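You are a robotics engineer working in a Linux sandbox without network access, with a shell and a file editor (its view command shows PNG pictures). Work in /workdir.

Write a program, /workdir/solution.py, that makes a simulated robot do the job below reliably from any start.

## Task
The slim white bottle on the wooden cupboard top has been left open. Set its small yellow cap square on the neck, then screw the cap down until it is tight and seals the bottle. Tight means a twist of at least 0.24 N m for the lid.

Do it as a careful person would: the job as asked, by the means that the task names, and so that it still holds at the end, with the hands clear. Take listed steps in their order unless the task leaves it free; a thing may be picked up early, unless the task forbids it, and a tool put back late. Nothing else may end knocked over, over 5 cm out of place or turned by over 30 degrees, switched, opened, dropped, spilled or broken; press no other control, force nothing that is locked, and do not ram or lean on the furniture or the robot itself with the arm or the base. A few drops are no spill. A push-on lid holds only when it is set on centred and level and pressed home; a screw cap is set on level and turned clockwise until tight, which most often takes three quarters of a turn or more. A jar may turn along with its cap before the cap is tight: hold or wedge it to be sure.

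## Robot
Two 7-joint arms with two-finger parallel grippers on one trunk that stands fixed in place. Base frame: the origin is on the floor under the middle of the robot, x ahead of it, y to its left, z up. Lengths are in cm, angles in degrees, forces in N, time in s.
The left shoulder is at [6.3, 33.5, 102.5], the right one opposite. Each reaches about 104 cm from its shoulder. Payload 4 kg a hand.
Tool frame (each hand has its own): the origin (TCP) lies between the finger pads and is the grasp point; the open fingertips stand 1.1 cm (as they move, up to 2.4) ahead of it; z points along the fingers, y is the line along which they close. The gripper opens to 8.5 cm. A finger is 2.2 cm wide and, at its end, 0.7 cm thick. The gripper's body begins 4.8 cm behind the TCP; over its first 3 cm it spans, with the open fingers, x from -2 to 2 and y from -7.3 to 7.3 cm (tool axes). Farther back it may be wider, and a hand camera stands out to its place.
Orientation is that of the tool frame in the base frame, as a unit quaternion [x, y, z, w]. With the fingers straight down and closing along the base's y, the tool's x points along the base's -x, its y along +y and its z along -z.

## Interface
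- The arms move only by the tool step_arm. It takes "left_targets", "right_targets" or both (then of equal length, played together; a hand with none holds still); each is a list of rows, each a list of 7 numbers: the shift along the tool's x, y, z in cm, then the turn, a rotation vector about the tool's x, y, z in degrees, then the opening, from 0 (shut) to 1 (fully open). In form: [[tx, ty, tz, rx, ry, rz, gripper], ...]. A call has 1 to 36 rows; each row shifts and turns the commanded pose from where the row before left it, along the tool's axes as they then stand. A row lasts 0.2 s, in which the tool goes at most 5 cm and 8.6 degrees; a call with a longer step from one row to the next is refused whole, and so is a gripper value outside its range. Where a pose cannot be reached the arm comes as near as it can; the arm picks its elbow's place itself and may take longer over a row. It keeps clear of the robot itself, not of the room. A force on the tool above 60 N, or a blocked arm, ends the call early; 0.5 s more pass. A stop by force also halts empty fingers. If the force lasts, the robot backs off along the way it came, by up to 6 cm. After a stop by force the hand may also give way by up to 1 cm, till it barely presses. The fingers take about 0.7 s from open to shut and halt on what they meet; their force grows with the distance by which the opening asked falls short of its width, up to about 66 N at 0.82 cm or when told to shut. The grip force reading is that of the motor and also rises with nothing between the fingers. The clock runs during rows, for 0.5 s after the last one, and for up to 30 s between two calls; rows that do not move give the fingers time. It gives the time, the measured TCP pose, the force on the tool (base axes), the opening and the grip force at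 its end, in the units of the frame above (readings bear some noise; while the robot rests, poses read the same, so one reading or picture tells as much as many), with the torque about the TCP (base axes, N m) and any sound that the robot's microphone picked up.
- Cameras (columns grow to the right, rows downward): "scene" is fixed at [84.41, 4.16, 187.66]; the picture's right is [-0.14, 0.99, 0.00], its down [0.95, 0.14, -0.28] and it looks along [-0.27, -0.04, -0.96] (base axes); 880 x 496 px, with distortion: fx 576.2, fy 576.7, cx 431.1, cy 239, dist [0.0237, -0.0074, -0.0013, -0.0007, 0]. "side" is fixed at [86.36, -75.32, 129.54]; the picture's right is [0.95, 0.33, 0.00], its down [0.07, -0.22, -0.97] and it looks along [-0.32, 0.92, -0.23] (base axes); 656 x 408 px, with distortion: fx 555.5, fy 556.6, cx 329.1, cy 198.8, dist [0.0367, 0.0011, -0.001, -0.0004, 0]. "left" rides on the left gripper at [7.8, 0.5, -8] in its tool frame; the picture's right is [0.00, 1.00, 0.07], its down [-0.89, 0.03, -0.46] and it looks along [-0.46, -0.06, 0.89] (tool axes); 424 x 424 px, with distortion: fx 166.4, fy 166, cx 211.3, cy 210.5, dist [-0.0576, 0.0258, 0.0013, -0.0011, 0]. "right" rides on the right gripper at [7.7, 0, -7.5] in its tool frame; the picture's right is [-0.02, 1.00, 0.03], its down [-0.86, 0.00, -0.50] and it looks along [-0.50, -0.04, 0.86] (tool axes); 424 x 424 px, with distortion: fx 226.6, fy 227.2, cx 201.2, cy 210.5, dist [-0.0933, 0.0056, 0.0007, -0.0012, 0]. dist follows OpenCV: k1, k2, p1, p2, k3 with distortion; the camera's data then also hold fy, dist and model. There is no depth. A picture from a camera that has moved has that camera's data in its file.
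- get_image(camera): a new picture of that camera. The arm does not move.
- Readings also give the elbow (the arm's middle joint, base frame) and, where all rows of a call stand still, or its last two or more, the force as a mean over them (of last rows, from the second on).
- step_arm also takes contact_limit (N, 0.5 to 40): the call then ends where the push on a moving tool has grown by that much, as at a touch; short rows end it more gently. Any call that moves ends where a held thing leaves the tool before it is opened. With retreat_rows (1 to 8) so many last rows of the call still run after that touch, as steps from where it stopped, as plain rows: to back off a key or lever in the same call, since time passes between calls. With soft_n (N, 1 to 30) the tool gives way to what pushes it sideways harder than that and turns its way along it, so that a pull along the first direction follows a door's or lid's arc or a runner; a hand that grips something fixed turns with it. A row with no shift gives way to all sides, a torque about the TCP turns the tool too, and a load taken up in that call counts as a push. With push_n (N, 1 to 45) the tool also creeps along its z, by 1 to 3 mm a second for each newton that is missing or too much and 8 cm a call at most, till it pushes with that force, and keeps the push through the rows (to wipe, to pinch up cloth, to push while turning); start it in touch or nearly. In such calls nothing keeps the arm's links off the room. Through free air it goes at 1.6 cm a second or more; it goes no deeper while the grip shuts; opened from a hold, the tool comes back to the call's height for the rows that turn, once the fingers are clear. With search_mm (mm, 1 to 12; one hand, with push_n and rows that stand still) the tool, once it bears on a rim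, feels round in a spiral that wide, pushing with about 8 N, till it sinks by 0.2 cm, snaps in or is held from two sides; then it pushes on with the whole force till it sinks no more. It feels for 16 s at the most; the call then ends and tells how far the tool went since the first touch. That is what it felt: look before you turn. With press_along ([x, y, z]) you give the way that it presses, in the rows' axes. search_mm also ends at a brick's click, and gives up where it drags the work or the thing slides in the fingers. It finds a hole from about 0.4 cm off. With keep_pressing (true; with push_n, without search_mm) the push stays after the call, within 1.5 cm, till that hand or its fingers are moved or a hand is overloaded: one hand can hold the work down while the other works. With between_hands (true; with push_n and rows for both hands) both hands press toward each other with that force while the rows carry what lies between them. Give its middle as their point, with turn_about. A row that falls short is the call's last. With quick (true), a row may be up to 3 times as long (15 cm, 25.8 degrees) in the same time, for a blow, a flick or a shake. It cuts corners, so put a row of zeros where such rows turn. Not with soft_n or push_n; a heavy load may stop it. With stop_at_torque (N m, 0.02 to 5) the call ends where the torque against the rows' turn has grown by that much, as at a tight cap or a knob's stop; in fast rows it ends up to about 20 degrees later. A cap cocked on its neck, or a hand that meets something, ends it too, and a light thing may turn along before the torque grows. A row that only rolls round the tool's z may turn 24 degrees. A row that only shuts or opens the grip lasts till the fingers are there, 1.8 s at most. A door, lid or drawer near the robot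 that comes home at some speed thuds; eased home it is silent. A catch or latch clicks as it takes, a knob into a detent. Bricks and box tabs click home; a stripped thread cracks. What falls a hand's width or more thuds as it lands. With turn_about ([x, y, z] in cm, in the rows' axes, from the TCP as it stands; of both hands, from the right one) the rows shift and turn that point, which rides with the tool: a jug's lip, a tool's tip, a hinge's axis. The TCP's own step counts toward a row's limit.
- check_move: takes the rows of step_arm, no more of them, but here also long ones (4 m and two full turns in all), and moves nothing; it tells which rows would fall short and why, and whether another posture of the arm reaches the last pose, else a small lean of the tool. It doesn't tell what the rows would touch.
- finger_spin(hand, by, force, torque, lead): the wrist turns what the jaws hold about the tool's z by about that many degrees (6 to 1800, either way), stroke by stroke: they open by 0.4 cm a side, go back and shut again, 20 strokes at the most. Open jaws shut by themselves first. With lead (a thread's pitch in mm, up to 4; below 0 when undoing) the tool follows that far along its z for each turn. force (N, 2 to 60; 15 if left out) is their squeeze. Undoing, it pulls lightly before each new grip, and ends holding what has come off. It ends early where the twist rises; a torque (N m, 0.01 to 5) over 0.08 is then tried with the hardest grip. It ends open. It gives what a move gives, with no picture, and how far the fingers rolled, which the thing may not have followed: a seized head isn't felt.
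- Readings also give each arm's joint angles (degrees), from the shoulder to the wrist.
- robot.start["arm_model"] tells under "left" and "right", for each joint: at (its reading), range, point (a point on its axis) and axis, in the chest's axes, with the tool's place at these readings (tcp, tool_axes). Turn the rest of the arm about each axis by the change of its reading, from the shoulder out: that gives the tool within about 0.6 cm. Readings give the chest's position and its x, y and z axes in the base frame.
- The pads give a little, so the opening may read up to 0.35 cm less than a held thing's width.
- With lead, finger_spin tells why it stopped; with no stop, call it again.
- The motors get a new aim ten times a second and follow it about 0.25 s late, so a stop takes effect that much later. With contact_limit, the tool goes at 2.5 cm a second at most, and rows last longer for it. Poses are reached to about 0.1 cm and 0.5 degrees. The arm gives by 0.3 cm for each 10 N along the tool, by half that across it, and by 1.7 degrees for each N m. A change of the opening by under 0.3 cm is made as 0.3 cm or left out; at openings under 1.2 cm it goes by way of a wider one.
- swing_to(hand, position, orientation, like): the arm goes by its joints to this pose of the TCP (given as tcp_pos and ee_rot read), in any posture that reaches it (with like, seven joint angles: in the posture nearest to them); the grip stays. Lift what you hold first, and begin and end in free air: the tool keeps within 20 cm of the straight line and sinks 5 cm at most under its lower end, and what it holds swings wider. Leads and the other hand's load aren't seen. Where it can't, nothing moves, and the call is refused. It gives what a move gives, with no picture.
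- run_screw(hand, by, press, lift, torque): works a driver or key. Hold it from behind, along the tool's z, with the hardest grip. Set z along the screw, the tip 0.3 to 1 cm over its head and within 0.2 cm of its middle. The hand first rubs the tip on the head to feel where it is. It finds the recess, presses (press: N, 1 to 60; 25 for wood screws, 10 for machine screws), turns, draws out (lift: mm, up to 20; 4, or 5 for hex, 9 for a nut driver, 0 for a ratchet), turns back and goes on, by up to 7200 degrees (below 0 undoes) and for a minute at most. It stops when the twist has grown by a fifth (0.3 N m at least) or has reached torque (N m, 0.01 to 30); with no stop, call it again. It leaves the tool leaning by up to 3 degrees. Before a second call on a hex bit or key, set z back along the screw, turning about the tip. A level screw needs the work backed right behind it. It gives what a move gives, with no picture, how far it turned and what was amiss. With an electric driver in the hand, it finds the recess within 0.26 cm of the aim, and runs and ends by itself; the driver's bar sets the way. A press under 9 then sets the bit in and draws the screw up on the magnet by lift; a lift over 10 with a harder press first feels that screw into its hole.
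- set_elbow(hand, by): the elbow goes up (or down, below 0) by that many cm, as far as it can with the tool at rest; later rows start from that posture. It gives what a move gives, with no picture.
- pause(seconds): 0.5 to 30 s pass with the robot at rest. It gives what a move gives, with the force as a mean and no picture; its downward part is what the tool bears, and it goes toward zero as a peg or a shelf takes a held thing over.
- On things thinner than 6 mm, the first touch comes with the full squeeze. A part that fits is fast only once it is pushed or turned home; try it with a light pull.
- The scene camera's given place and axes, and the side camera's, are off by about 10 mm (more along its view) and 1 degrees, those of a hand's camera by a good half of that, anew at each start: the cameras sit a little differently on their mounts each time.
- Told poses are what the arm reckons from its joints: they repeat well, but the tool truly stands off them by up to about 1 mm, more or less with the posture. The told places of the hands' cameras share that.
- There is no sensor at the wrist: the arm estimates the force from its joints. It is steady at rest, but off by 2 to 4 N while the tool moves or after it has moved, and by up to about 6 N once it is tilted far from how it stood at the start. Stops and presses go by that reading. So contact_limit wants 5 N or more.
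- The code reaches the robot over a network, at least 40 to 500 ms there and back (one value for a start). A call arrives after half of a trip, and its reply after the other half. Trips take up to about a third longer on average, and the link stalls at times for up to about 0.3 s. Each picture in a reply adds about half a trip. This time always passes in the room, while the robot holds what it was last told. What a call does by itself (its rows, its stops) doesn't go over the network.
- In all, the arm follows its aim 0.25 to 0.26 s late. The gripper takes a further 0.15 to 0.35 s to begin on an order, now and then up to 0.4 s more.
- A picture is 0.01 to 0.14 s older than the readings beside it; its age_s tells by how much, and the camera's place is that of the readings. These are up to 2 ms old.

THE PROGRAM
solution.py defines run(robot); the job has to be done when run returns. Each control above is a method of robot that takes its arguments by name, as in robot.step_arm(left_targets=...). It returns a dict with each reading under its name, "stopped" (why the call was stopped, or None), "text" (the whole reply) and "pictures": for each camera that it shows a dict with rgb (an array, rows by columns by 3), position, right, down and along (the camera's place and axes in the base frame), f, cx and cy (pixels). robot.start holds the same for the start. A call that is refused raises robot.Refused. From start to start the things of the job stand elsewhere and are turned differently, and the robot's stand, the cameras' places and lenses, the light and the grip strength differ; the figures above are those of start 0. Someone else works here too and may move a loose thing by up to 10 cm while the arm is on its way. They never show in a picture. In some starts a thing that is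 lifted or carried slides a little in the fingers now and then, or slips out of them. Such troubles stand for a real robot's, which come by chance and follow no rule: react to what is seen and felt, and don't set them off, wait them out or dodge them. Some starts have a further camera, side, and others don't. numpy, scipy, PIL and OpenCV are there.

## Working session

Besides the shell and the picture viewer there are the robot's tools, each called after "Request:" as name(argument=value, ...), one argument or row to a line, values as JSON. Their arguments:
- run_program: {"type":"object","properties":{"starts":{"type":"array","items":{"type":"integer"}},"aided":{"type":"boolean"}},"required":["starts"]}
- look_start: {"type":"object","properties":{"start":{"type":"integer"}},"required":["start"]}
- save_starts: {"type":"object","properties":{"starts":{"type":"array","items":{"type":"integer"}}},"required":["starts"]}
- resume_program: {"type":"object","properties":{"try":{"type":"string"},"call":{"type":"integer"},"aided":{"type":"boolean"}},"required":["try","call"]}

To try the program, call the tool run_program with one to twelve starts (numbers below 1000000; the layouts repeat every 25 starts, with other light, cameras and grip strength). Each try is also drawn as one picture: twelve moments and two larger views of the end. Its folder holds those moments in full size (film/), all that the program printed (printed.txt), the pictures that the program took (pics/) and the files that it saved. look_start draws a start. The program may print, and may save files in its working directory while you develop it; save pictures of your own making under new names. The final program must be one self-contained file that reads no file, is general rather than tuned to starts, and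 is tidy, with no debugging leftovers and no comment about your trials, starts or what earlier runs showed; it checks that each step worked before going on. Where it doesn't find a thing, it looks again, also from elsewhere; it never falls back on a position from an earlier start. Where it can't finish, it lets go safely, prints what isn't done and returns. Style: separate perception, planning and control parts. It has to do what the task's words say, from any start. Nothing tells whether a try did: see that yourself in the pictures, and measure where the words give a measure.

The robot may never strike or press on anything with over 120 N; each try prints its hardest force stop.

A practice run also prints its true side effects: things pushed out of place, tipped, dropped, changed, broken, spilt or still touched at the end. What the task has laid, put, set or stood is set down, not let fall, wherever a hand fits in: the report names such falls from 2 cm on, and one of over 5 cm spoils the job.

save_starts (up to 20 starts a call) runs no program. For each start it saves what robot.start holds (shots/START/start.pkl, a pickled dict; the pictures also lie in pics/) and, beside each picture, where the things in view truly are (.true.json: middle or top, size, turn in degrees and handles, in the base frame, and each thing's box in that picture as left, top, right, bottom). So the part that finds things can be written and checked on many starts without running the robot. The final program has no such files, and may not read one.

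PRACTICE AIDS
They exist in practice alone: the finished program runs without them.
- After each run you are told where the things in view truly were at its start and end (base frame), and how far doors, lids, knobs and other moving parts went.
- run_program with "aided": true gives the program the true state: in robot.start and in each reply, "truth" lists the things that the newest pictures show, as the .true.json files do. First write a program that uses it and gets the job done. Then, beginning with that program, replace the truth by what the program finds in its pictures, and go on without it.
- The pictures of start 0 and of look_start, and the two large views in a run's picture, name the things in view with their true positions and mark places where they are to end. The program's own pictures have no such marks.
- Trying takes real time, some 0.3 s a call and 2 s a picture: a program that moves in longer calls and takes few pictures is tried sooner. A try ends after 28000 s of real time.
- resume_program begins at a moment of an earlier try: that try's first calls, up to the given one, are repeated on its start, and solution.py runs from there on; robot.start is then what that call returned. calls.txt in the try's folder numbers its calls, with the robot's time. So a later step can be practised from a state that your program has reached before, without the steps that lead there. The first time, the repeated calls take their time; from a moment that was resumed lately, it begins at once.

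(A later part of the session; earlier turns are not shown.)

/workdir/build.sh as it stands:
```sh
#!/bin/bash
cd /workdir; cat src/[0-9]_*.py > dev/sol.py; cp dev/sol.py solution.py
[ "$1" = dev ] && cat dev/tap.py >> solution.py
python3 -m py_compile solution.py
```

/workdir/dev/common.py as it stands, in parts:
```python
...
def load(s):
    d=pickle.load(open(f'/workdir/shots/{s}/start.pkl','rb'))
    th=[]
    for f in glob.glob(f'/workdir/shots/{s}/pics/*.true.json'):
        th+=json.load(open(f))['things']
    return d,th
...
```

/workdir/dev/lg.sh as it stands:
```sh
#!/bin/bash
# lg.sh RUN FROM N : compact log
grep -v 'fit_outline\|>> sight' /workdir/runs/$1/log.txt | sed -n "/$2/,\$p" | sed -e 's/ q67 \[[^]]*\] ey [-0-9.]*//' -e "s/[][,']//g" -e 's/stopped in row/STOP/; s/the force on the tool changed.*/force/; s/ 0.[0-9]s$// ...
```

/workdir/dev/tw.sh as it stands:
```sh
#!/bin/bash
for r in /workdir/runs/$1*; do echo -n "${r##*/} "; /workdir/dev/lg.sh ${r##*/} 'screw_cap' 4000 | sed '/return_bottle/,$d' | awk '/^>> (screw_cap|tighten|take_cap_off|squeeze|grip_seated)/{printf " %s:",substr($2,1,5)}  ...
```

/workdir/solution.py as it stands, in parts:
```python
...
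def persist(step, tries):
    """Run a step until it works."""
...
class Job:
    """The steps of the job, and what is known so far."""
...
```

Request:
run_program(
  starts=[52,53,54,55,56,57,58,59,60,61,62,63],
)

```text
start 52: the program ran to its end; ended at 185 s after 105 calls; force stops 0; side effects: none; picture: runs/031_start52/film.png
truly, at the start (base frame, cm): micellar water bottle middle [67.0, 5.4, 97.3], turned 44.0 degrees; teaspoon middle [66.4, -25.9, 91.3], turned 172.0 degrees; mug middle [68.0, -35.2, 95.4], turned -40.0 degrees; lid middle [74.5, -7.2, 91.5], turned 95.0 degrees
truly, at the end (base frame, cm): micellar water bottle middle [67.0, 5.3, 97.3], turned 43.0 degrees; lid middle [67.0, 5.3, 103.4], turned -178.0 degrees; lid middle [78.3, 17.6, 98.1], turned -78.0 degrees; lid middle [77.4, 24.4, 98.1], turned -121.0 degrees; oil dropper bottle middle [78.3, 17.6, 94.6], turned -78.0 degrees; oil dropper bottle middle [77.4, 24.4, 94.6], turned -121.0 degrees; scent diffuser mist key middle [77.7, 37.2, 94.3], slid to -0.0 (shut 0.0, open 0.2); scent diffuser lid middle [85.7, 40.6, 103.4], turned to -0.0 degrees (shut 0.0, open 80.0); scent diffuser middle [83.9, 40.5, 95.8], turned -87.0 degrees; teaspoon middle [66.4, -25.9, 91.3], turned 172.0 degrees; mug middle [68.0, -35.2, 95.4], turned -40.0 degrees; mint tea box middle [98.4, 11.2, 145.6], turned -92.0 degrees; camomile box middle [97.4, 22.9, 145.6], turned -90.0 degrees
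truly, parts that move: scent diffuser mist key slides from 0 (shut) to 2 (open) mm: -0 at the start, -0 to -0 on the way, -0 at the end; scent diffuser lid turns from 0 (shut) to 80 (open) degrees: -0 at the start, -0 to -0 on the way, -0 at the end
The cap is tight: 0.96 N m after 273 degrees.
Done: the bottle stands closed in its place.

start 53: the program ran to its end; ended at 172 s after 99 calls; force stops 0; side effects: none; picture: runs/031_start53/film.png
truly, at the start (base frame, cm): micellar water bottle middle [56.9, -15.5, 97.7], turned -128.0 degrees; teaspoon middle [56.1, -35.9, 91.7], turned -180.0 degrees; mug middle [54.4, -45.6, 95.8], turned -80.0 degrees; lid middle [75.2, -10.4, 91.9], turned 65.0 degrees
truly, at the end (base frame, cm): micellar water bottle middle [56.9, -15.7, 97.7], turned -136.0 degrees; lid middle [56.9, -15.7, 103.8], turned 132.0 degrees; lid middle [81.0, 6.0, 98.5], turned -82.0 degrees; lid middle [82.9, 10.8, 98.5], turned -151.0 degrees; oil dropper bottle middle [81.0, 6.0, 95.0], turned -82.0 degrees; oil dropper bottle middle [82.9, 10.8, 95.0], turned -151.0 degrees; scent diffuser mist key middle [84.3, 24.7, 94.7], slid to -0.0 (shut 0.0, open 0.2); scent diffuser lid middle [92.8, 26.7, 103.8], turned to -0.0 degrees (shut 0.0, open 80.0); scent diffuser middle [91.1, 26.9, 96.2], turned -96.0 degrees; teaspoon middle [56.1, -35.9, 91.7], turned -180.0 degrees
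truly, parts that move: scent diffuser mist key slides from 0 (shut) to 2 (open) mm: -0 at the start, -0 to -0 on the way, -0 at the end; scent diffuser lid turns from 0 (shut) to 80 (open) degrees: -0 at the start, -0 to -0 on the way, -0 at the end
The cap is tight: 0.53 N m after 279 degrees.
Done: the bottle stands closed in its place.

start 54: the program ran to its end; ended at 197 s after 104 calls; force stops 0; side effects: none; picture: runs/031_start54/film.png
truly, at the start (base frame, cm): micellar water bottle middle [71.8, -2.4, 98.2], turned -174.0 degrees
truly, at the end (base frame, cm): micellar water bottle middle [71.7, -2.5, 98.2], turned -178.0 degrees; lid middle [71.7, -2.5, 104.3], turned 129.0 degrees; lid middle [90.1, 17.6, 99.0], turned -31.0 degrees; lid middle [91.1, 10.9, 99.0], turned -113.0 degrees; scent diffuser mist key middle [83.1, 30.7, 95.3], slid to -0.0 (shut 0.0, open 0.2); oil dropper bottle middle [90.1, 17.6, 95.6], turned -31.0 degrees; oil dropper bottle middle [91.1, 10.9, 95.6], turned -113.0 degrees; scent diffuser lid middle [91.2, 33.9, 104.4], turned to -0.0 degrees (shut 0.0, open 80.0); scent diffuser middle [89.4, 33.8, 96.8], turned -89.0 degrees; teaspoon middle [71.2, -28.8, 92.3], turned -178.0 degrees
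truly, parts that move: scent diffuser mist key slides from 0 (shut) to 2 (open) mm: -0 at the start, -0 to -0 on the way, -0 at the end; scent diffuser lid turns from 0 (shut) to 80 (open) degrees: -0 at the start, -0 to -0 on the way, -0 at the end
The cap is tight: 0.77 N m after 275 degrees.
Done: the bottle stands closed in its place.

start 55: the program ran to its end; ended at 193 s after 97 calls; force stops 0; side effects: none; picture: runs/031_start55/film.png
truly, at the start (base frame, cm): micellar water bottle middle [84.3, -19.4, 96.9], turned -2.0 degrees; teaspoon middle [62.5, -38.1, 90.9], turned 139.0 degrees
truly, at the end (base frame, cm): micellar water bottle middle [84.4, -19.4, 96.9], turned -1.0 degrees; scent diffuser mist key middle [85.2, 25.2, 93.9], slid to -0.0 (shut 0.0, open 0.2); scent diffuser lid middle [93.3, 28.3, 103.0], turned to -0.0 degrees (shut 0.0, open 80.0); scent diffuser middle [91.6, 28.3, 95.4], turned -89.0 degrees; lid middle [100.3, 7.9, 97.7], turned -49.0 degrees; lid middle [84.4, -19.4, 103.0], turned -178.0 degrees; lid middle [100.6, 2.7, 97.7], turned -95.0 degrees; oil dropper bottle middle [100.3, 7.9, 94.2], turned -49.0 degrees; oil dropper bottle middle [100.6, 2.7, 94.2], turned -95.0 degrees
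truly, parts that move: scent diffuser mist key slides from 0 (shut) to 2 (open) mm: -0 at the start, -0 to -0 on the way, -0 at the end; scent diffuser lid turns from 0 (shut) to 80 (open) degrees: -0 at the start, -0 to -0 on the way, -0 at the end
The cap is tight: 0.64 N m after 273 degrees.
Done: the bottle stands closed in its place.

start 56: the program ran to its end; ended at 190 s after 96 calls; force stops 0; side effects: none; picture: runs/031_start56/film.png
truly, at the start (base frame, cm): micellar water bottle middle [89.9, -15.8, 97.3], turned 10.0 degrees; teaspoon middle [59.2, -30.1, 91.4], turned 158.0 degrees; mug middle [60.4, -45.7, 95.4], turned -98.0 degrees; lid middle [74.3, -13.8, 91.6], turned 82.0 degrees
truly, at the end (base frame, cm): micellar water bottle middle [89.9, -15.8, 97.3], turned 6.0 degrees; scent diffuser mist key middle [84.3, 28.2, 94.4], slid to -0.0 (shut 0.0, open 0.2); scent diffuser lid middle [92.7, 30.7, 103.5], turned to -0.0 degrees (shut 0.0, open 80.0); scent diffuser middle [90.9, 30.8, 95.9], turned -93.0 degrees; lid middle [99.1, 9.4, 98.1], turned -57.0 degrees; lid middle [98.3, 3.8, 98.1], turned -77.0 degrees; teaspoon middle [59.2, -30.1, 91.4], turned 158.0 degrees; lid middle [89.9, -15.8, 103.4], turned 178.0 degrees; oil dropper bottle middle [99.1, 9.4, 94.7], turned -57.0 degrees; oil dropper bottle middle [98.3, 3.8, 94.7], turned -77.0 degrees
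truly, parts that move: scent diffuser mist key slides from 0 (shut) to 2 (open) mm: -0 at the start, -0 to -0 on the way, -0 at the end; scent diffuser lid turns from 0 (shut) to 80 (open) degrees: -0 at the start, -0 to -0 on the way, -0 at the end
The cap is tight: 0.66 N m after 273 degrees.
Done: the bottle stands closed in its place.

start 57: the program ran to its end; ended at 191 s after 95 calls; force stops 0; side effects: none; picture: runs/031_start57/film.png
truly, at the start (base frame, cm): micellar water bottle middle [86.0, -21.0, 96.9], turned 83.0 degrees; teaspoon middle [62.1, -42.7, 91.0], turned -179.0 degrees
truly, at the end (base frame, cm): micellar water bottle middle [86.2, -20.9, 96.9], turned 84.0 degrees; scent diffuser mist key middle [86.2, 17.4, 94.0], slid to -0.0 (shut 0.0, open 0.2); scent diffuser lid middle [94.7, 19.7, 103.1], turned to -0.0 degrees (shut 0.0, open 80.0); scent diffuser middle [92.9, 19.8, 95.5], turned -95.0 degrees; lid middle [86.2, -20.9, 103.0], turned 145.0 degrees
truly, parts that move: scent diffuser mist key slides from 0 (shut) to 2 (open) mm: -0 at the start, -0 to -0 on the way, -0 at the end; scent diffuser lid turns from 0 (shut) to 80 (open) degrees: -0 at the start, -0 to -0 on the way, -0 at the end
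The cap is tight: 0.60 N m after 273 degrees.
Done: the bottle stands closed in its place.

start 58: the program ran to its end; ended at 189 s after 97 calls; force stops 0; side effects: none; picture: runs/031_start58/film.png
truly, at the start (base frame, cm): micellar water bottle middle [76.2, -17.6, 98.4], turned -46.0 degrees; lid middle [66.1, -19.1, 92.7], turned 83.0 degrees; teaspoon middle [58.2, -34.1, 92.5], turned 176.0 degrees; lid middle [87.3, 4.9, 99.2], turned -119.0 degrees
truly, at the end (base frame, cm): micellar water bottle middle [76.2, -17.7, 98.4], turned -48.0 degrees; scent diffuser mist key middle [81.1, 24.6, 95.5], slid to -0.0 (shut 0.0, open 0.2); lid middle [87.3, 4.9, 99.2], turned -119.0 degrees; scent diffuser lid middle [89.6, 26.8, 104.6], turned to -0.0 degrees (shut 0.0, open 80.0); lid middle [89.7, 10.4, 99.2], turned -125.0 degrees; oil dropper bottle middle [87.3, 4.9, 95.8], turned -119.0 degrees; oil dropper bottle middle [89.7, 10.4, 95.8], turned -125.0 degrees; scent diffuser middle [87.8, 27.0, 97.0], turned -95.0 degrees; lid middle [76.2, -17.7, 104.5], turned 176.0 degrees; teaspoon middle [58.2, -34.1, 92.5], turned 176.0 degrees; scent diffuser plug middle [107.5, 16.2, 103.3], turned -95.0 degrees
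truly, parts that move: scent diffuser mist key slides from 0 (shut) to 2 (open) mm: -0 at the start, -0 to -0 on the way, -0 at the end; scent diffuser lid turns from 0 (shut) to 80 (open) degrees: -0 at the start, -0 to -0 on the way, -0 at the end
The cap is tight: 0.64 N m after 274 degrees.
Done: the bottle stands closed in its place.

start 59: the program ran to its end; ended at 220 s after 100 calls; force stops 0; side effects: none; picture: runs/031_start59/film.png
truly, at the start (base frame, cm): micellar water bottle middle [83.5, -11.7, 96.7], turned 134.0 degrees; teaspoon middle [58.5, -36.4, 90.7], turned -151.0 degrees
truly, at the end (base frame, cm): micellar water bottle middle [83.5, -11.7, 96.7], turned 132.0 degrees; scent diffuser mist key middle [83.1, 25.3, 93.7], slid to -0.0 (shut 0.0, open 0.2); scent diffuser lid middle [91.5, 27.4, 102.8], turned to -0.0 degrees (shut 0.0, open 80.0); lid middle [83.5, -11.7, 102.8], turned 153.0 degrees; scent diffuser middle [89.8, 27.6, 95.2], turned -96.0 degrees
truly, parts that move: scent diffuser mist key slides from 0 (shut) to 2 (open) mm: -0 at the start, -0 to -0 on the way, -0 at the end; scent diffuser lid turns from 0 (shut) to 80 (open) degrees: -0 at the start, -0 to -0 on the way, -0 at the end
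The cap is tight: 0.58 N m after 302 degrees.
Done: the bottle stands closed in its place.

start 60: the program ran to its end; ended at 206 s after 107 calls; force stops 0; side effects: none; picture: runs/031_start60/film.png
truly, at the start (base frame, cm): micellar water bottle middle [77.8, 10.6, 97.4], turned -45.0 degrees; teaspoon middle [56.9, -28.3, 91.4], turned -162.0 degrees; lid middle [71.1, -1.5, 91.6], turned 41.0 degrees
truly, at the end (base frame, cm): micellar water bottle middle [77.9, 10.6, 97.4], turned -47.0 degrees; lid middle [77.9, 10.6, 103.5], turned 135.0 degrees; lid middle [87.2, 19.2, 98.2], turned -139.0 degrees; lid middle [88.1, 12.5, 98.2], turned -117.0 degrees; oil dropper bottle middle [87.2, 19.2, 94.7], turned -139.0 degrees; oil dropper bottle middle [88.1, 12.5, 94.7], turned -117.0 degrees; scent diffuser mist key middle [84.3, 33.0, 94.4], slid to -0.0 (shut 0.0, open 0.2); scent diffuser lid middle [92.6, 35.5, 103.5], turned to -0.0 degrees (shut 0.0, open 80.0); teaspoon middle [56.9, -28.3, 91.4], turned -162.0 degrees; scent diffuser middle [90.9, 35.6, 95.9], turned -94.0 degrees
truly, parts that move: scent diffuser mist key slides from 0 (shut) to 2 (open) mm: -0 at the start, -0 to -0 on the way, -0 at the end; scent diffuser lid turns from 0 (shut) to 80 (open) degrees: -0 at the start, -0 to -0 on the way, -0 at the end; kettle lid turns from 0 (shut) to 82 (open) degrees: -0 at the start, -0 to -0 on the way, -0 at the end
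The cap is tight: 0.45 N m after 273 degrees.
Done: the bottle stands closed in its place.

start 61: the program ran to its end; ended at 189 s after 93 calls; force stops 0; side effects: none; picture: runs/031_start61/film.png
truly, at the start (base frame, cm): micellar water bottle middle [87.5, -18.7, 97.5], turned 22.0 degrees; mug middle [59.4, -49.0, 95.6], turned -104.0 degrees; teaspoon middle [65.3, -39.8, 91.6], turned 146.0 degrees; lid middle [70.7, -20.7, 91.8], turned 74.0 degrees
truly, at the end (base frame, cm): micellar water bottle middle [87.5, -18.7, 97.5], turned 29.0 degrees; scent diffuser mist key middle [87.3, 21.1, 94.6], slid to -0.0 (shut 0.0, open 0.2); scent diffuser lid middle [95.6, 23.6, 103.7], turned to -0.0 degrees (shut 0.0, open 80.0); lid middle [96.1, 6.4, 98.3], turned -64.0 degrees; lid middle [94.8, 0.7, 98.3], turned -48.0 degrees; scent diffuser middle [93.9, 23.7, 96.1], turned -93.0 degrees; oil dropper bottle middle [96.1, 6.4, 94.9], turned -64.0 degrees; oil dropper bottle middle [94.8, 0.7, 94.9], turned -48.0 degrees; lid middle [87.5, -18.7, 103.6], turned -180.0 degrees
truly, parts that move: scent diffuser mist key slides from 0 (shut) to 2 (open) mm: -0 at the start, -0 to -0 on the way, -0 at the end; scent diffuser lid turns from 0 (shut) to 80 (open) degrees: -0 at the start, -0 to -0 on the way, -0 at the end
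The cap is tight: 0.49 N m after 272 degrees.
Done: the bottle stands closed in its place.

start 62: the program ran to its end; ended at 175 s after 98 calls; force stops 0; side effects: none; picture: runs/031_start62/film.png
truly, at the start (base frame, cm): micellar water bottle middle [73.5, -3.8, 96.9], turned 40.0 degrees; air conditioner control warmer key middle [19.5, 47.3, 127.3], slid to -0.0 (shut 0.0, open 0.2); teaspoon middle [63.5, -36.7, 91.0], turned 166.0 degrees
truly, at the end (base frame, cm): micellar water bottle middle [73.5, -3.8, 96.9], turned 37.0 degrees; lid middle [73.5, -3.8, 103.0], turned -152.0 degrees; scent diffuser mist key middle [86.9, 22.8, 94.0], slid to -0.0 (shut 0.0, open 0.2); scent diffuser lid middle [95.2, 25.5, 103.1], turned to -0.0 degrees (shut 0.0, open 80.0); scent diffuser middle [93.4, 25.6, 95.5], turned -92.0 degrees; lid middle [103.9, 8.1, 97.7], turned -69.0 degrees
truly, parts that move: air conditioner control warmer key slides from 0 (shut) to 2 (open) mm: -0 at the start, -0 to -0 on the way, -0 at the end; scent diffuser mist key slides from 0 (shut) to 2 (open) mm: -0 at the start, -0 to -0 on the way, -0 at the end; scent diffuser lid turns from 0 (shut) to 80 (open) degrees: -0 at the start, -0 to -0 on the way, -0 at the end
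The cap is tight: 0.57 N m after 276 degrees.
Done: the bottle stands closed in its place.

start 63: the program ran to its end; ended at 238 s after 132 calls; force stops 0; side effects: none; picture: runs/031_start63/film.png
truly, at the start (base frame, cm): micellar water bottle middle [92.3, 4.5, 97.9], turned 141.0 degrees; teaspoon middle [61.1, -27.3, 92.0], turned 174.0 degrees; lid middle [67.9, -0.4, 92.2], turned 129.0 degrees; mug middle [65.8, -36.6, 96.0], turned -107.0 degrees
truly, at the end (base frame, cm): micellar water bottle middle [92.1, 4.5, 97.9], turned 139.0 degrees; lid middle [92.1, 4.5, 104.0], turned 154.0 degrees; scent diffuser mist key middle [78.4, 34.1, 95.0], slid to -0.0 (shut 0.0, open 0.2); scent diffuser lid middle [86.6, 37.1, 104.1], turned to -0.0 degrees (shut 0.0, open 80.0); scent diffuser middle [84.8, 37.1, 96.5], turned -90.0 degrees; teaspoon middle [61.1, -27.3, 92.0], turned 174.0 degrees; lid middle [102.6, 14.4, 98.7], turned -120.0 degrees; mug middle [65.8, -36.6, 96.0], turned -107.0 degrees; lid middle [103.3, 21.0, 98.7], turned -59.0 degrees; oil dropper bottle middle [102.6, 14.4, 95.3], turned -120.0 degrees; camomile box middle [97.4, 18.8, 146.3], turned -93.0 degrees
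truly, parts that move: scent diffuser mist key slides from 0 (shut) to 2 (open) mm: -0 at the start, -0 to -0 on the way, -0 at the end; scent diffuser lid turns from 0 (shut) to 80 (open) degrees: -0 at the start, -0 to -0 on the way, -0 at the end
Trying again: a held thing left the fingers
The cap is tight: 0.49 N m after 284 degrees.
Done: the bottle stands closed in its place.
```

```bash
cd /workdir; dev/tw.sh 031; cd dev; python3 chk.py 031 029; cd ..; dev/lg.sh 031_start59 '>> seat_cap' 42; grep -o 'ey [0-9.]*' runs/031_start54/log.txt | sort -k2 -n | tail -1; head -12 runs/031_start54/log.txt | cut -c1-250
```

```text
031_start52  screw: grip_: .03 .02 .02 .03 .02 .02 .02 .02 .30 tight: .43 .96 -.00
031_start53  screw: grip_: -.00 -.00 .02 .02 .02 -.00 -.00 .02 .22 tight: .43 .21 .28 .53 -.00
031_start54  screw: grip_: .03 .02 .06 .02 .02 -.05 .06 .06 .06 S tight: .32 .77 -.06
031_start55  screw: grip_: .06 .04 .02 .04 .06 .02 -.00 .09 .11 S tight: .64 -.00
031_start56  screw: grip_: .04 .06 -.01 -.01 -.07 -.01 .06 -.00 .00 S tight: .68 .02
031_start57  screw: grip_: -.04 -.01 -.03 -.06 -.06 .01 -.05 -.04 .04 S tight: .60 -.10
031_start58  screw: grip_: -.04 -.02 -.11 .00 -.08 -.06 -.06 -.13 .11 S tight: .64 -.02
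031_start59  screw: grip_: -.04 .03 .03 .01 -.07 .01 .03 .05 .11 .67 tight: .58 -.07
031_start60  screw: grip_: -.00 .00 -.06 -.04 .04 -.04 .04 -.04 .11 S tight: .49 .04
031_start61  screw: grip_: .00 .04 .00 -.00 .04 .04 .04 .04 .17 tight: .52 .02
031_start62  screw: grip_: .05 .04 .04 -.00 -.00 .04 -.00 -.00 -.02 S tight: .43 .57 -.22
031_start63  screw: grip_: .02 -.05 -.09 -.09 -.12 -.05 -.05 -.10 .11 S tight: .49 -.08
029_start33 b [ 76.1 -17.6] c [ 66.1 -18.9] bslide 0.1 inhand [ 0.1 -0.1  0. ] tilt 0 looks 1  seat [-0.1  0.   0.6] 1
029_start35 b [78.1 10.5] c [71.1 -1.5] bslide 0.0 0.1 inhand [-0.1 -0.   0.2] tilt 0 looks 1  seat [-0.   0.   0.6] 1
029_start41 b [78.5 10.4] c [75.7  2.4] bslide 0.1 0.1 inhand [-0.1 -0.1  0.1] tilt 0 looks 1  seat [ 0.1 -0.   0.6] 0
029_start42 b [81.1  9.2] c [63.7 -5.1] bslide 0.1 inhand [-0.  -0.1  0.1] tilt 1 looks 1  seat [ 0.  -0.   0.6] 1
029_start43 b [54.5  6. ] c [ 77.4 -11. ] bslide 0.2 inhand [-0.2 -0.1  0.2] tilt 0 looks 1  seat [0.  0.  0.6] 0
029_start44 b [63.5  8.8] c [74.6  6.6] bslide 0.0 0.1 inhand [ 0.  -0.2  0. ] tilt 0 looks 1  seat [ 0.  -0.   0.6] 0
029_start45 b [59.7  5.7] c [69.1  4.6] bslide 0.0 0.1 0.0 inhand [-0.  -0.   0.1] tilt 3 looks 1  seat [ 0.  -0.1  0.6] 1
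029_start47 b [67.8  3.1] c [67.2 -7. ] bslide 0.1 inhand [-0.1 -0.1 -0. ] tilt 1 looks 1  seat [ 0.  -0.   0.6] 1
029_start48 b [88.9  8. ] c [77.3 -8.9] bslide 0.1 inhand [ 0.  -0.1  0.1] tilt 1 looks 1  seat [ 0.  -0.   0.6] 1
029_start49 b [63.6  2.4] c [76.1 -0.9] bslide 0.1 0.1 inhand [-0.2 -0.1  0.1] tilt 1 looks 1  seat [ 0.1 -0.   0.6] 0
029_start50 b [87.8 -4.1] c [ 75.5 -13.2] bslide 0.1 inhand [-0.1 -0.  -0. ] tilt 1 looks 1  seat [-0.1  0.   0.6] 2
029_start51 b [59.6  2.7] c [71.8 -1.7] bslide 0.1 0.1 inhand [-0.  -0.2  0.3] tilt 2 looks 1  seat [0.  0.  0.6] 0
031_start52 b [67.1  5.4] c [74.6 -7.1] bslide 0.1 0.1 inhand [ 0.  -0.2 -0. ] tilt 1 looks 1  seat [ 0.  -0.   0.6] 1
031_start53 b [ 56.9 -15.7] c [ 75.3 -10.3] bslide 0.1 inhand [-0.1 -0.1 -0. ] tilt 1 looks 1  seat [0.  0.  0.6] 2
031_start54 b [71.8 -2.4] c [70.4 -9.1] bslide 0.1 0.1 inhand [ 0.1 -0.1  0. ] tilt 1 looks 1  seat [0.  0.  0.6] 1
031_start55 b [ 84.5 -19.6] c [ 76.6 -17.7] bslide 0.7 inhand [-0.  -0.1  0. ] tilt 1 looks 1  seat [ 0.  -0.   0.6] 0
031_start56 b [ 90.2 -16.1] c [ 74.3 -13.7] bslide 0.1 inhand [ 0.  -0.1  0.3] tilt 1 looks 1  seat [-0.   0.1  0.6] 0
031_start57 b [ 86.  -21.4] c [ 73.3 -23.2] bslide 0.1 inhand [ 0.  0. -0.] tilt 0 looks 1 SEARCH seat [-0.  -0.1  0.5] 0
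031_start58 b [ 76.4 -17.2] c [ 66.  -18.9] bslide 0.1 inhand [-0.1 -0.1  0.1] tilt 1 looks 1  seat [0.  0.1 0.6] 0
031_start59 b [ 83.7 -11.8] c [ 72.1 -15.3] bslide 0.1 inhand [-0.1 -0.   0. ] tilt 0 looks 1  seat [-0.   0.   0.6] 1
031_start60 b [77.6 10.6] c [71.  -1.6] bslide 0.1 0.1 inhand [ 0. -0. -0.] tilt 1 looks 1  seat [-0.1 -0.   0.6] 0
031_start61 b [ 87.8 -19.1] c [ 70.8 -20.8] bslide 0.1 inhand [-0. -0.  0.] tilt 1 looks 1  seat [ 0.  -0.   0.6] 1
031_start62 b [73.4 -3.8] c [ 75.1 -18.8] bslide 0.1 inhand [ 0.1 -0.1  0. ] tilt 0 looks 1  seat [-0.  -0.   0.6] 0
031_start63 b [92.3  4.9] c [67.7 -0.5] bslide 0.6 0.1 inhand [ 0.3 -0.1 -0.1] tilt 0 looks 1  seat [-0.   0.   0.6] 1

>> seat_cap
>> carry_cap
>> check_grip
  = plan_carry (Pose( 66.39 -15.21 108.21 hd 0 lean 20) Pose( 61.66  -5.86 108.21 hd -6 lean 20))
 #58 R 117.1 61.62 -5.81 108.11 F 0.6 -4.3 1.1 w 2.72 18.1
 #59 shot 20 left
 #60 shot 21 right
>> check_grip
  = measure_cap Cap( 61.85  -5.86 106.18 -0.01  0.    1.  )
  = sight_neck (Cap( 61.85  -5.86 106.18 -0.01  0.    1.  ) (<<run_path>.View object at 0x7f073d43a3c0> <<run_path>.View object at 0x7f073d43a450>))
  = measure_mouth  62.06  -5.91 102.59
 #61 R 120.3 61.8 -5.79 106.4 F -0.4 -3.3 1.1 w 2.72 18.0
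 #62 R 123.8 61.85 -5.89 105.03 F 0.6 -2.4 1.5 w 2.72 17.9 STOP 13  force
 #63 R 125.5 61.85 -5.89 105.03 F 0.2 -3.0 1.3 w 4.49 0.2
>> screw_cap
>> grip_seated_cap
 #64 R 126.8 61.85 -5.89 105.03 F 0.2 -3.0 1.2 w 4.49 0.0
 #65 R 128.7 62.02 -5.88 105.02 F 0.0 -1.5 1.5 w 4.49 0.1
 #66 shot 22 left
 #67 shot 23 right
>> check_grip
  = measure_cap Cap( 62.05  -5.91 103.18  0.03 -0.    1.  )
  = sight_neck (Cap( 62.05  -5.91 103.18  0.03 -0.    1.  ) (<<run_path>.View object at 0x7f073d43a600> <<run_path>.View object at 0x7f073d43a690>))
 #68 R 131.3 62.11 -5.96 105.04 F -0.3 -1.4 1.1 w 4.49 0.0
 #69 R 132.6 62.03 -5.91 105.03 F 0.1 -1.5 1.6 w 4.49 0.1
>> pinch_cap
 #70 R 134.7 62.04 -5.91 105.03 F 0.0 -1.6 1.5 w 2.72 18.2
 #71 R 138.0 61.98 -5.88 104.99 F -1.5 -0.2 5.9 w 2.72 19.0 tw -0.04
 #72 R 141.3 62.06 -5.86 104.95 F 1.3 2.2 6.3 w 2.72 18.5 tw 0.03
 #73 R 144.6 62.09 -5.84 104.91 F 0.8 -0.8 6.0 w 2.72 17.8 tw 0.03
 #74 R 147.9 62.13 -5.9 104.88 F 3.4 1.0 5.1 w 2.72 18.2 tw 0.01
 #75 R 151.2 62.14 -5.93 104.85 F 3.4 0.2 5.9 w 2.72 18.2 tw -0.07
 #76 R 154.5 62.13 -5.98 104.82 F 4.8 0.2 5.4 w 2.72 18.2 tw 0.01
 #77 R 157.8 62.14 -6.03 104.78 F 1.3 0.3 6.3 w 2.72 18.6 tw 0.03
 #78 R 161.0 62.1 -6.03 104.75 F 3.1 -1.3 5.2 w 2.72 17.6 tw 0.05
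 #79 R 164.7 62.06 -6.02 104.72 F 0.6 -3.1 4.9 w 2.72 18.8 tw 0.11
 #80 R 169.6 62.12 -5.84 104.69 F 3.9 -0.7 5.4 w 2.72 18.4 tw 0.67
>> tighten
 #81 R 172.3 62.19 -5.79 104.71 F 0.6 -1.9 0.4 w 4.49 0.1
 #82 R 174.0 62.21 -5.8 104.72 F 1.3 -2.4 0.4 w 2.72 31.1
 #83 R 175.1 62.09 -5.87 104.69 F 1.9 -2.3 6.3 w 2.72 31.7 tw 0.58
ey 27.61
>> run
>> get_ready
 #1 shot 0 right
 #2 R 2.9 [50.04, -11.93, 127.98] F [0.1, 0.3, -2.5] w 8.53 0.1 q67 [94.1, 148.4] ey -31.91
 #3 shot 1 right
  = fit_outline ([ 0.2   0.29  0.4  -0.14 -0.03  0.16] 0.96) 0.1s
  = find_mount_error (<(3, 3)> [-0.2  -0.29 -0.4 ]) 0.2s
 #4 shot 2 left
 #5 L 14.7 [64.02, 14.05, 116.97] F [1.3, 0.6, -3.2] w 8.53 0.0 q67 [-45.6, -54.0] ey 27.19
 #6 shot 3 left
  = fit_outline ([ 0.61 -0.16  0.74 -0.33 -0.05  0.26] 1.00) 0.1s
  = find_mount_error (<(3, 3)> [-0.61  0.16 -0.74]) 0.1s
```

```bash
cd /workdir; dev/lg.sh 031_start63 '>> pinch_cap' 40
```

```text
>> pinch_cap
 #55 R 93.6 67.51 -0.45 94.19 F 0.8 0.9 -0.6 w 2.76 24.7
>> make_room
  = plan_stand 58.    1.   91.28
  = plan_route (53.6   6.47 91.28 58.    1.   91.28)
  = plan_put Pose( 67.56 -16.05  94.19 hd 5 lean 20)
  = plan_wait Pose( 66.62 -16.13  96.78 hd 5 lean 20)
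>> carry_cap
>> check_grip
  = plan_carry (Pose(66.59 -0.66 96.78 hd 13 lean 20) Pose( 66.62 -16.13  96.78 hd 5 lean 20))
 #56 R 95.8 66.63 -16.24 96.7 F 1.2 0.2 -1.1 w 2.2 0.1 STOP 9  the held thing left the tool; the commanded pose is now the measured one
  ! carry_cap Slip(a held thing left the fingers)
  ! make_room Slip(a held thing left the fingers)
  ! close_bottle Slip(a held thing left the fingers)
>> close_bottle
>> clear_right_hand
 #57 R 97.3 66.62 -16.22 96.72 F 1.2 0.3 -1.0 w 5.2 0.0
>> reach
 #58 R 100.9 49.96 -11.91 127.98 F 0.2 -1.1 -0.4 w 5.2 0.1
>> fetch_cap
>> seek_cap
>> scan_for_cap
 #59 R 101.8 50.01 -12.07 127.95 F 0.2 -0.9 -0.7 w 5.2 0.1
 #60 shot 20 right
  = spot_cap  64.8  -13.4   92.38
  = scan_for_cap True
>> make_room
  = plan_stand 58.    1.   91.28
  = plan_route (53.6   6.47 91.28 58.    1.   91.28)
  = plan_wait Pose( 50.01 -12.07 127.95 hd 5 lean 24)
 #61 R 103.0 50.01 -12.07 127.95 F -0.1 -0.7 -0.7 w 5.2 0.1
>> carry_bottle
 #62 L 104.6 53.55 6.53 100.13 F -0.5 -0.4 -3.4 w 4.44 34.3
 #63 L 108.2 57.98 0.94 100.02 F -0.5 1.0 -3.3 w 4.44 34.3
>> straighten_bottle
 #64 shot 21 left
  = measure_bottle_tilt 1.09
 #65 L 111.4 57.97 1.0 98.84 F -0.7 0.4 2.0 w 4.44 34.6
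>> regrip_bottle
```

```bash
cd /workdir; ls runs/031_start54 runs/031_start54/film; head -8 runs/031_start54/calls.txt | cut -c1-200; cd dev; cat > v.py <<'EOF'
import pickle,glob,re,numpy as np
for r in sorted(glob.glob('/workdir/runs/0[23][179]_*')):
    if r[-11:-8] not in('027','029','031'): continue
    S=pickle.load(open(r+'/shots.pkl','rb'))
    if len(S)<4: continue
    a,b=S[2][2],S[3][2]
    print(r[-11:],'%.1f'%(b['time']-a['time']),np.round(a['left_tcp_pos']),np.round(a['left_joint angles']).astype(int),np.round(a['left_elbow']),np.round(b['left_joint angles']).astype(int))
EOF
python3 v.py
```

```text
runs/031_start54:
calls.txt
film
film.png
log.txt
pics
printed.txt
shots.pkl
solution.py

runs/031_start54/film:
00_0s.png
01_20s.png
02_40s.png
03_54s.png
04_67s.png
05_88s.png
06_101s.png
07_120s.png
08_137s.png
09_156s.png
10_184s.png
11_197s.png
1 0.2 s get_image
2 2.9 s swing_to
3 3.2 s get_image
4 3.7 s get_image
5 14.7 s swing_to
6 14.9 s get_image
7 15.4 s get_image
8 16.6 s step_arm
027_start10 11.8 [ 34.  16. 122.] [ 29   3  -1  72   0 105 149] [  8.  32. 144.] [ 39  13  43 116  63 -45 -54]
027_start26 11.8 [ 41.  21. 116.] [  1   8 -21  78   3  94 159] [ 12.  33. 144.] [ 39  13  43 116  64 -45 -55]
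027_start28 10.7 [ 37.   6. 120.] [ 40  15  -1  60   0 105 139] [ 15.  27. 143.] [ 40  13  44 116  64 -46 -55]
027_start30 10.8 [ 36.   9. 115.] [ 26  10 -15  77   3  93 140] [ 13.  30. 144.] [ 39  13  44 116  64 -45 -54]
027_start32 11.9 [ 37.   6. 120.] [ 37  15  -6  62   2 104 138] [ 15.  27. 143.] [ 39  14  44 116  64 -46 -55]
027_start34 11.2 [ 37.   7. 114.] [ 30  14 -14  73   3  94 137] [ 15.  29. 143.] [ 40  13  45 116  64 -45 -55]
027_start35 12.6 [ 41.  21. 115.] [  8   8 -12  79   2  93 160] [ 12.  33. 144.] [ 39  13  44 116  64 -45 -55]
027_start36 11.4 [ 37.   8. 115.] [ 43  12   5  74  -1  95 142] [ 13.  28. 144.] [ 39  13  43 116  64 -45 -54]
027_start37 11.6 [ 36.  12. 115.] [ 14   8 -25  80   3  92 141] [ 11.  32. 144.] [ 40  13  44 116  64 -45 -54]
027_start38 12.0 [ 34.  16. 122.] [ 27   4  -5  70   0 106 148] [  9.  32. 144.] [ 39  13  44 116  64 -46 -54]
027_start39 11.2 [ 36.  12. 116.] [ 28   7  -9  79   1  94 144] [ 11.  31. 144.] [ 39  13  43 116  64 -45 -54]
029_start33 12.9 [ 37.   6. 116.] [ 36  14  -7  68   2  97 137] [ 15.  27. 143.] [ 38  13  43 116  64 -45 -55]
029_start35 12.6 [ 41.  21. 115.] [  8   8 -12  79   2  93 160] [ 12.  33. 144.] [ 39  14  44 116  64 -46 -55]
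029_start41 12.1 [ 34.  15. 122.] [ 30   4  -2  71   0 105 148] [  9.  32. 144.] [ 39  13  43 116  63 -45 -54]
029_start42 11.6 [ 35.  15. 122.] [ 29   5  -3  69   0 106 147] [ 10.  32. 144.] [ 39  14  44 116  64 -46 -54]
029_start43 11.6 [ 34.  16. 123.] [ 27   4  -4  68   0 108 149] [  9.  32. 144.] [ 40  13  44 116  64 -45 -55]
029_start44 11.9 [ 33.  18. 119.] [ 29   0   0  80   0 100 151] [  6.  34. 145.] [ 40  13  44 116  63 -46 -54]
029_start45 11.3 [ 34.  16. 121.] [ 30   4  -2  72   0 104 148] [  9.  32. 144.] [ 39  13  44 116  64 -45 -54]
029_start47 12.9 [ 33.  18. 122.] [ 32   1   2  74   0 105 151] [  7.  33. 144.] [ 39  13  43 116  63 -45 -54]
029_start48 11.6 [ 40.  23. 115.] [-37  14 -69  80  13  95 150] [ 13.  40. 144.] [ 40  13  44 116  64 -45 -54]
029_start49 11.9 [ 35.  13. 116.] [ 34   6   0  80   0  94 146] [ 10.  31. 144.] [ 38  13  42 116  64 -45 -54]
029_start50 11.3 [ 35.  14. 116.] [  8   6 -29  81   3  94 143] [ 10.  33. 144.] [ 39  13  44 116  63 -45 -54]
029_start51 12.6 [ 33.  18. 119.] [ 36   0   7  80   0 100 151] [  6.  33. 145.] [ 40  13  45 116  64 -45 -55]
031_start52 11.9 [ 33.  18. 118.] [ 31   0   2  82   0  98 151] [  6.  34. 145.] [ 38  13  43 116  64 -45 -54]
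031_start53 10.8 [ 37.   7. 119.] [ 36  13  -5  65   1 102 139] [ 14.  28. 144.] [ 40  13  44 116  64 -45 -55]
031_start54 11.8 [ 36.  11. 116.] [ 34   8  -2  77   0  95 143] [ 11.  30. 144.] [ 39  13  43 116  63 -46 -54]
031_start55 11.8 [ 46.   5. 118.] [ 32  26  -6  49   3 105 144] [ 22.  24. 141.] [ 40  13  44 116  64 -45 -55]
031_start56 11.3 [ 36.  11. 115.] [ 36   8  -1  78   0  94 144] [ 11.  30. 144.] [ 39  13  44 116  64 -45 -55]
031_start57 11.2 [ 37.   9. 115.] [ 26  11 -16  76   3  93 139] [ 13.  30. 144.] [ 40  13  44 116  64 -45 -55]
031_start58 11.6 [ 46.   5. 116.] [ 30  25  -9  53   4 102 143] [ 22.  25. 141.] [ 39  14  44 116  64 -46 -55]
031_start59 12.2 [ 37.   6. 114.] [ 37  13  -4  73   1  94 138] [ 14.  28. 143.] [ 39  13  43 116  64 -44 -54]
031_start60 12.4 [ 40.  23. 115.] [  0   6 -18  81   2  93 162] [ 10.  34. 144.] [ 39  14  44 116  64 -46 -55]
031_start61 11.4 [ 46.   6. 115.] [ 26  25 -16  56   7 100 141] [ 22.  26. 141.] [ 39  13  43 116  64 -45 -55]
031_start62 11.4 [ 36.  11. 117.] [ 34   8  -2  75   0  97 143] [ 11.  30. 144.] [ 38  13  43 116  63 -45 -54]
031_start63 11.1 [ 35.  14. 116.] [ 12   6 -24  81   2  94 144] [ 10.  33. 144.] [ 40  13  45 116  64 -45 -55]
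```

View /workdir/runs/031_start54/film.png

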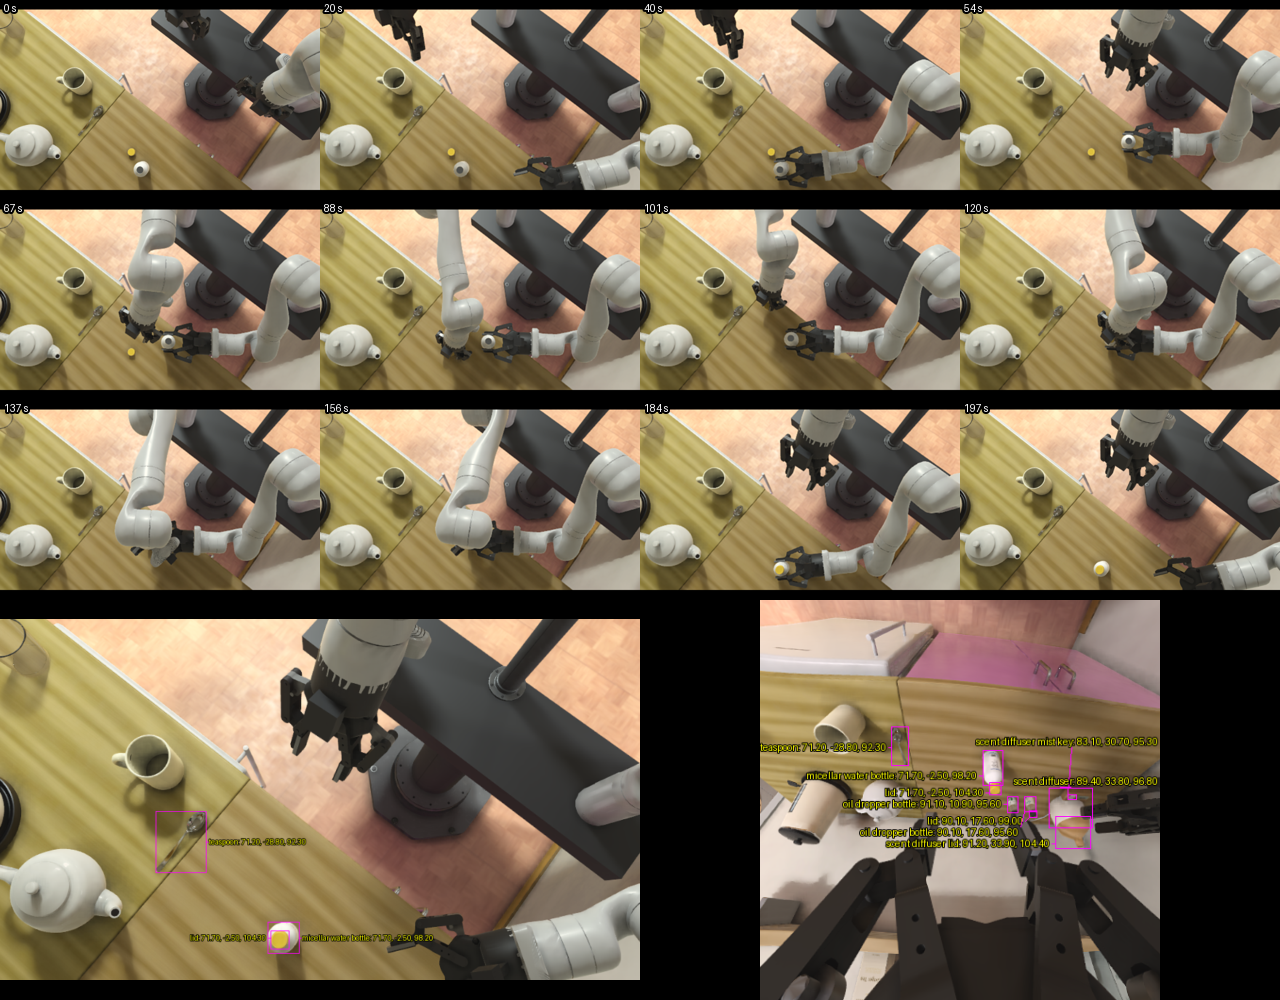

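```bash
cd /workdir; ./build.sh; cat >> solution.py <<'EOF'

def run(robot):
    job = Job(robot)
    persist(job.left.swing_to_ready, 4)
    print(job.left.readings['text'][:300])
EOF
```

```text
(no output)
```

Request:
run_program(
  starts=[54,57],
  aided=true,
)

```text
start 54: the program ran to its end; ended at 11 s after 1 calls; force stops 0; side effects: none; picture: runs/032_start54/film.png
truly, at the start (base frame, cm): micellar water bottle middle [71.8, -2.4, 98.2], turned -174.0 degrees
truly, at the end (base frame, cm): micellar water bottle middle [71.8, -2.4, 98.2], turned -174.0 degrees; lid middle [90.1, 17.6, 99.0], turned -31.0 degrees; lid middle [91.1, 10.9, 99.0], turned -113.0 degrees; scent diffuser mist key middle [83.1, 30.7, 95.3], slid to -0.0 (shut 0.0, open 0.2); lid middle [70.1, -9.2, 92.5], turned 43.0 degrees; oil dropper bottle middle [90.1, 17.6, 95.6], turned -31.0 degrees; oil dropper bottle middle [91.1, 10.9, 95.6], turned -113.0 degrees; scent diffuser lid middle [91.2, 33.9, 104.4], turned to -0.0 degrees (shut 0.0, open 80.0); scent diffuser middle [89.4, 33.8, 96.8], turned -89.0 degrees
truly, parts that move: scent diffuser mist key slides from 0 (shut) to 2 (open) mm: -0 at the start, -0 to -0 on the way, -0 at the end; scent diffuser lid turns from 0 (shut) to 80 (open) degrees: -0 at the start, -0 to -0 on the way, -0 at the end
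time: 10.8
left_tcp_pos: [63.99, 13.97, 117.01]
left_ee_rot: [0.757, -0.239, 0.581, 0.18]
left_contact_force: [0.7, 2.0, -4.2]
left_ft_torque: [-0.55, -0.22, -0.16]
left_grip_width: 8.53
left_gripper_force: 0.0
left_joint angles: [39.9, 13.2, 44.3, 116.3, 63.9, -44.8, -54.6]
left_elbow: [14.1, 27.1,

start 57: the program ran to its end; ended at 11 s after 1 calls; force stops 0; side effects: none; picture: runs/032_start57/film.png
truly, at the start (base frame, cm): micellar water bottle middle [86.0, -21.0, 96.9], turned 83.0 degrees; teaspoon middle [62.1, -42.7, 91.0], turned -179.0 degrees
truly, at the end (base frame, cm): micellar water bottle middle [86.0, -21.0, 96.9], turned 83.0 degrees; scent diffuser mist key middle [86.2, 17.4, 94.0], slid to -0.0 (shut 0.0, open 0.2); scent diffuser lid middle [94.7, 19.7, 103.1], turned to -0.0 degrees (shut 0.0, open 80.0); scent diffuser middle [92.9, 19.8, 95.5], turned -95.0 degrees; teaspoon middle [62.1, -42.7, 91.0], turned -179.0 degrees
truly, parts that move: scent diffuser mist key slides from 0 (shut) to 2 (open) mm: -0 at the start, -0 to -0 on the way, -0 at the end; scent diffuser lid turns from 0 (shut) to 80 (open) degrees: -0 at the start, -0 to -0 on the way, -0 at the end
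time: 10.5
left_tcp_pos: [64.0, 13.99, 117.06]
left_ee_rot: [0.757, -0.241, 0.58, 0.182]
left_contact_force: [-0.2, 2.9, -2.1]
left_ft_torque: [-0.66, 0.15, -0.23]
left_grip_width: 8.51
left_gripper_force: 0.1
left_joint angles: [39.6, 13.2, 44.2, 116.0, 64.5, -45.2, -55.0]
left_elbow: [14.21, 27.1,
```

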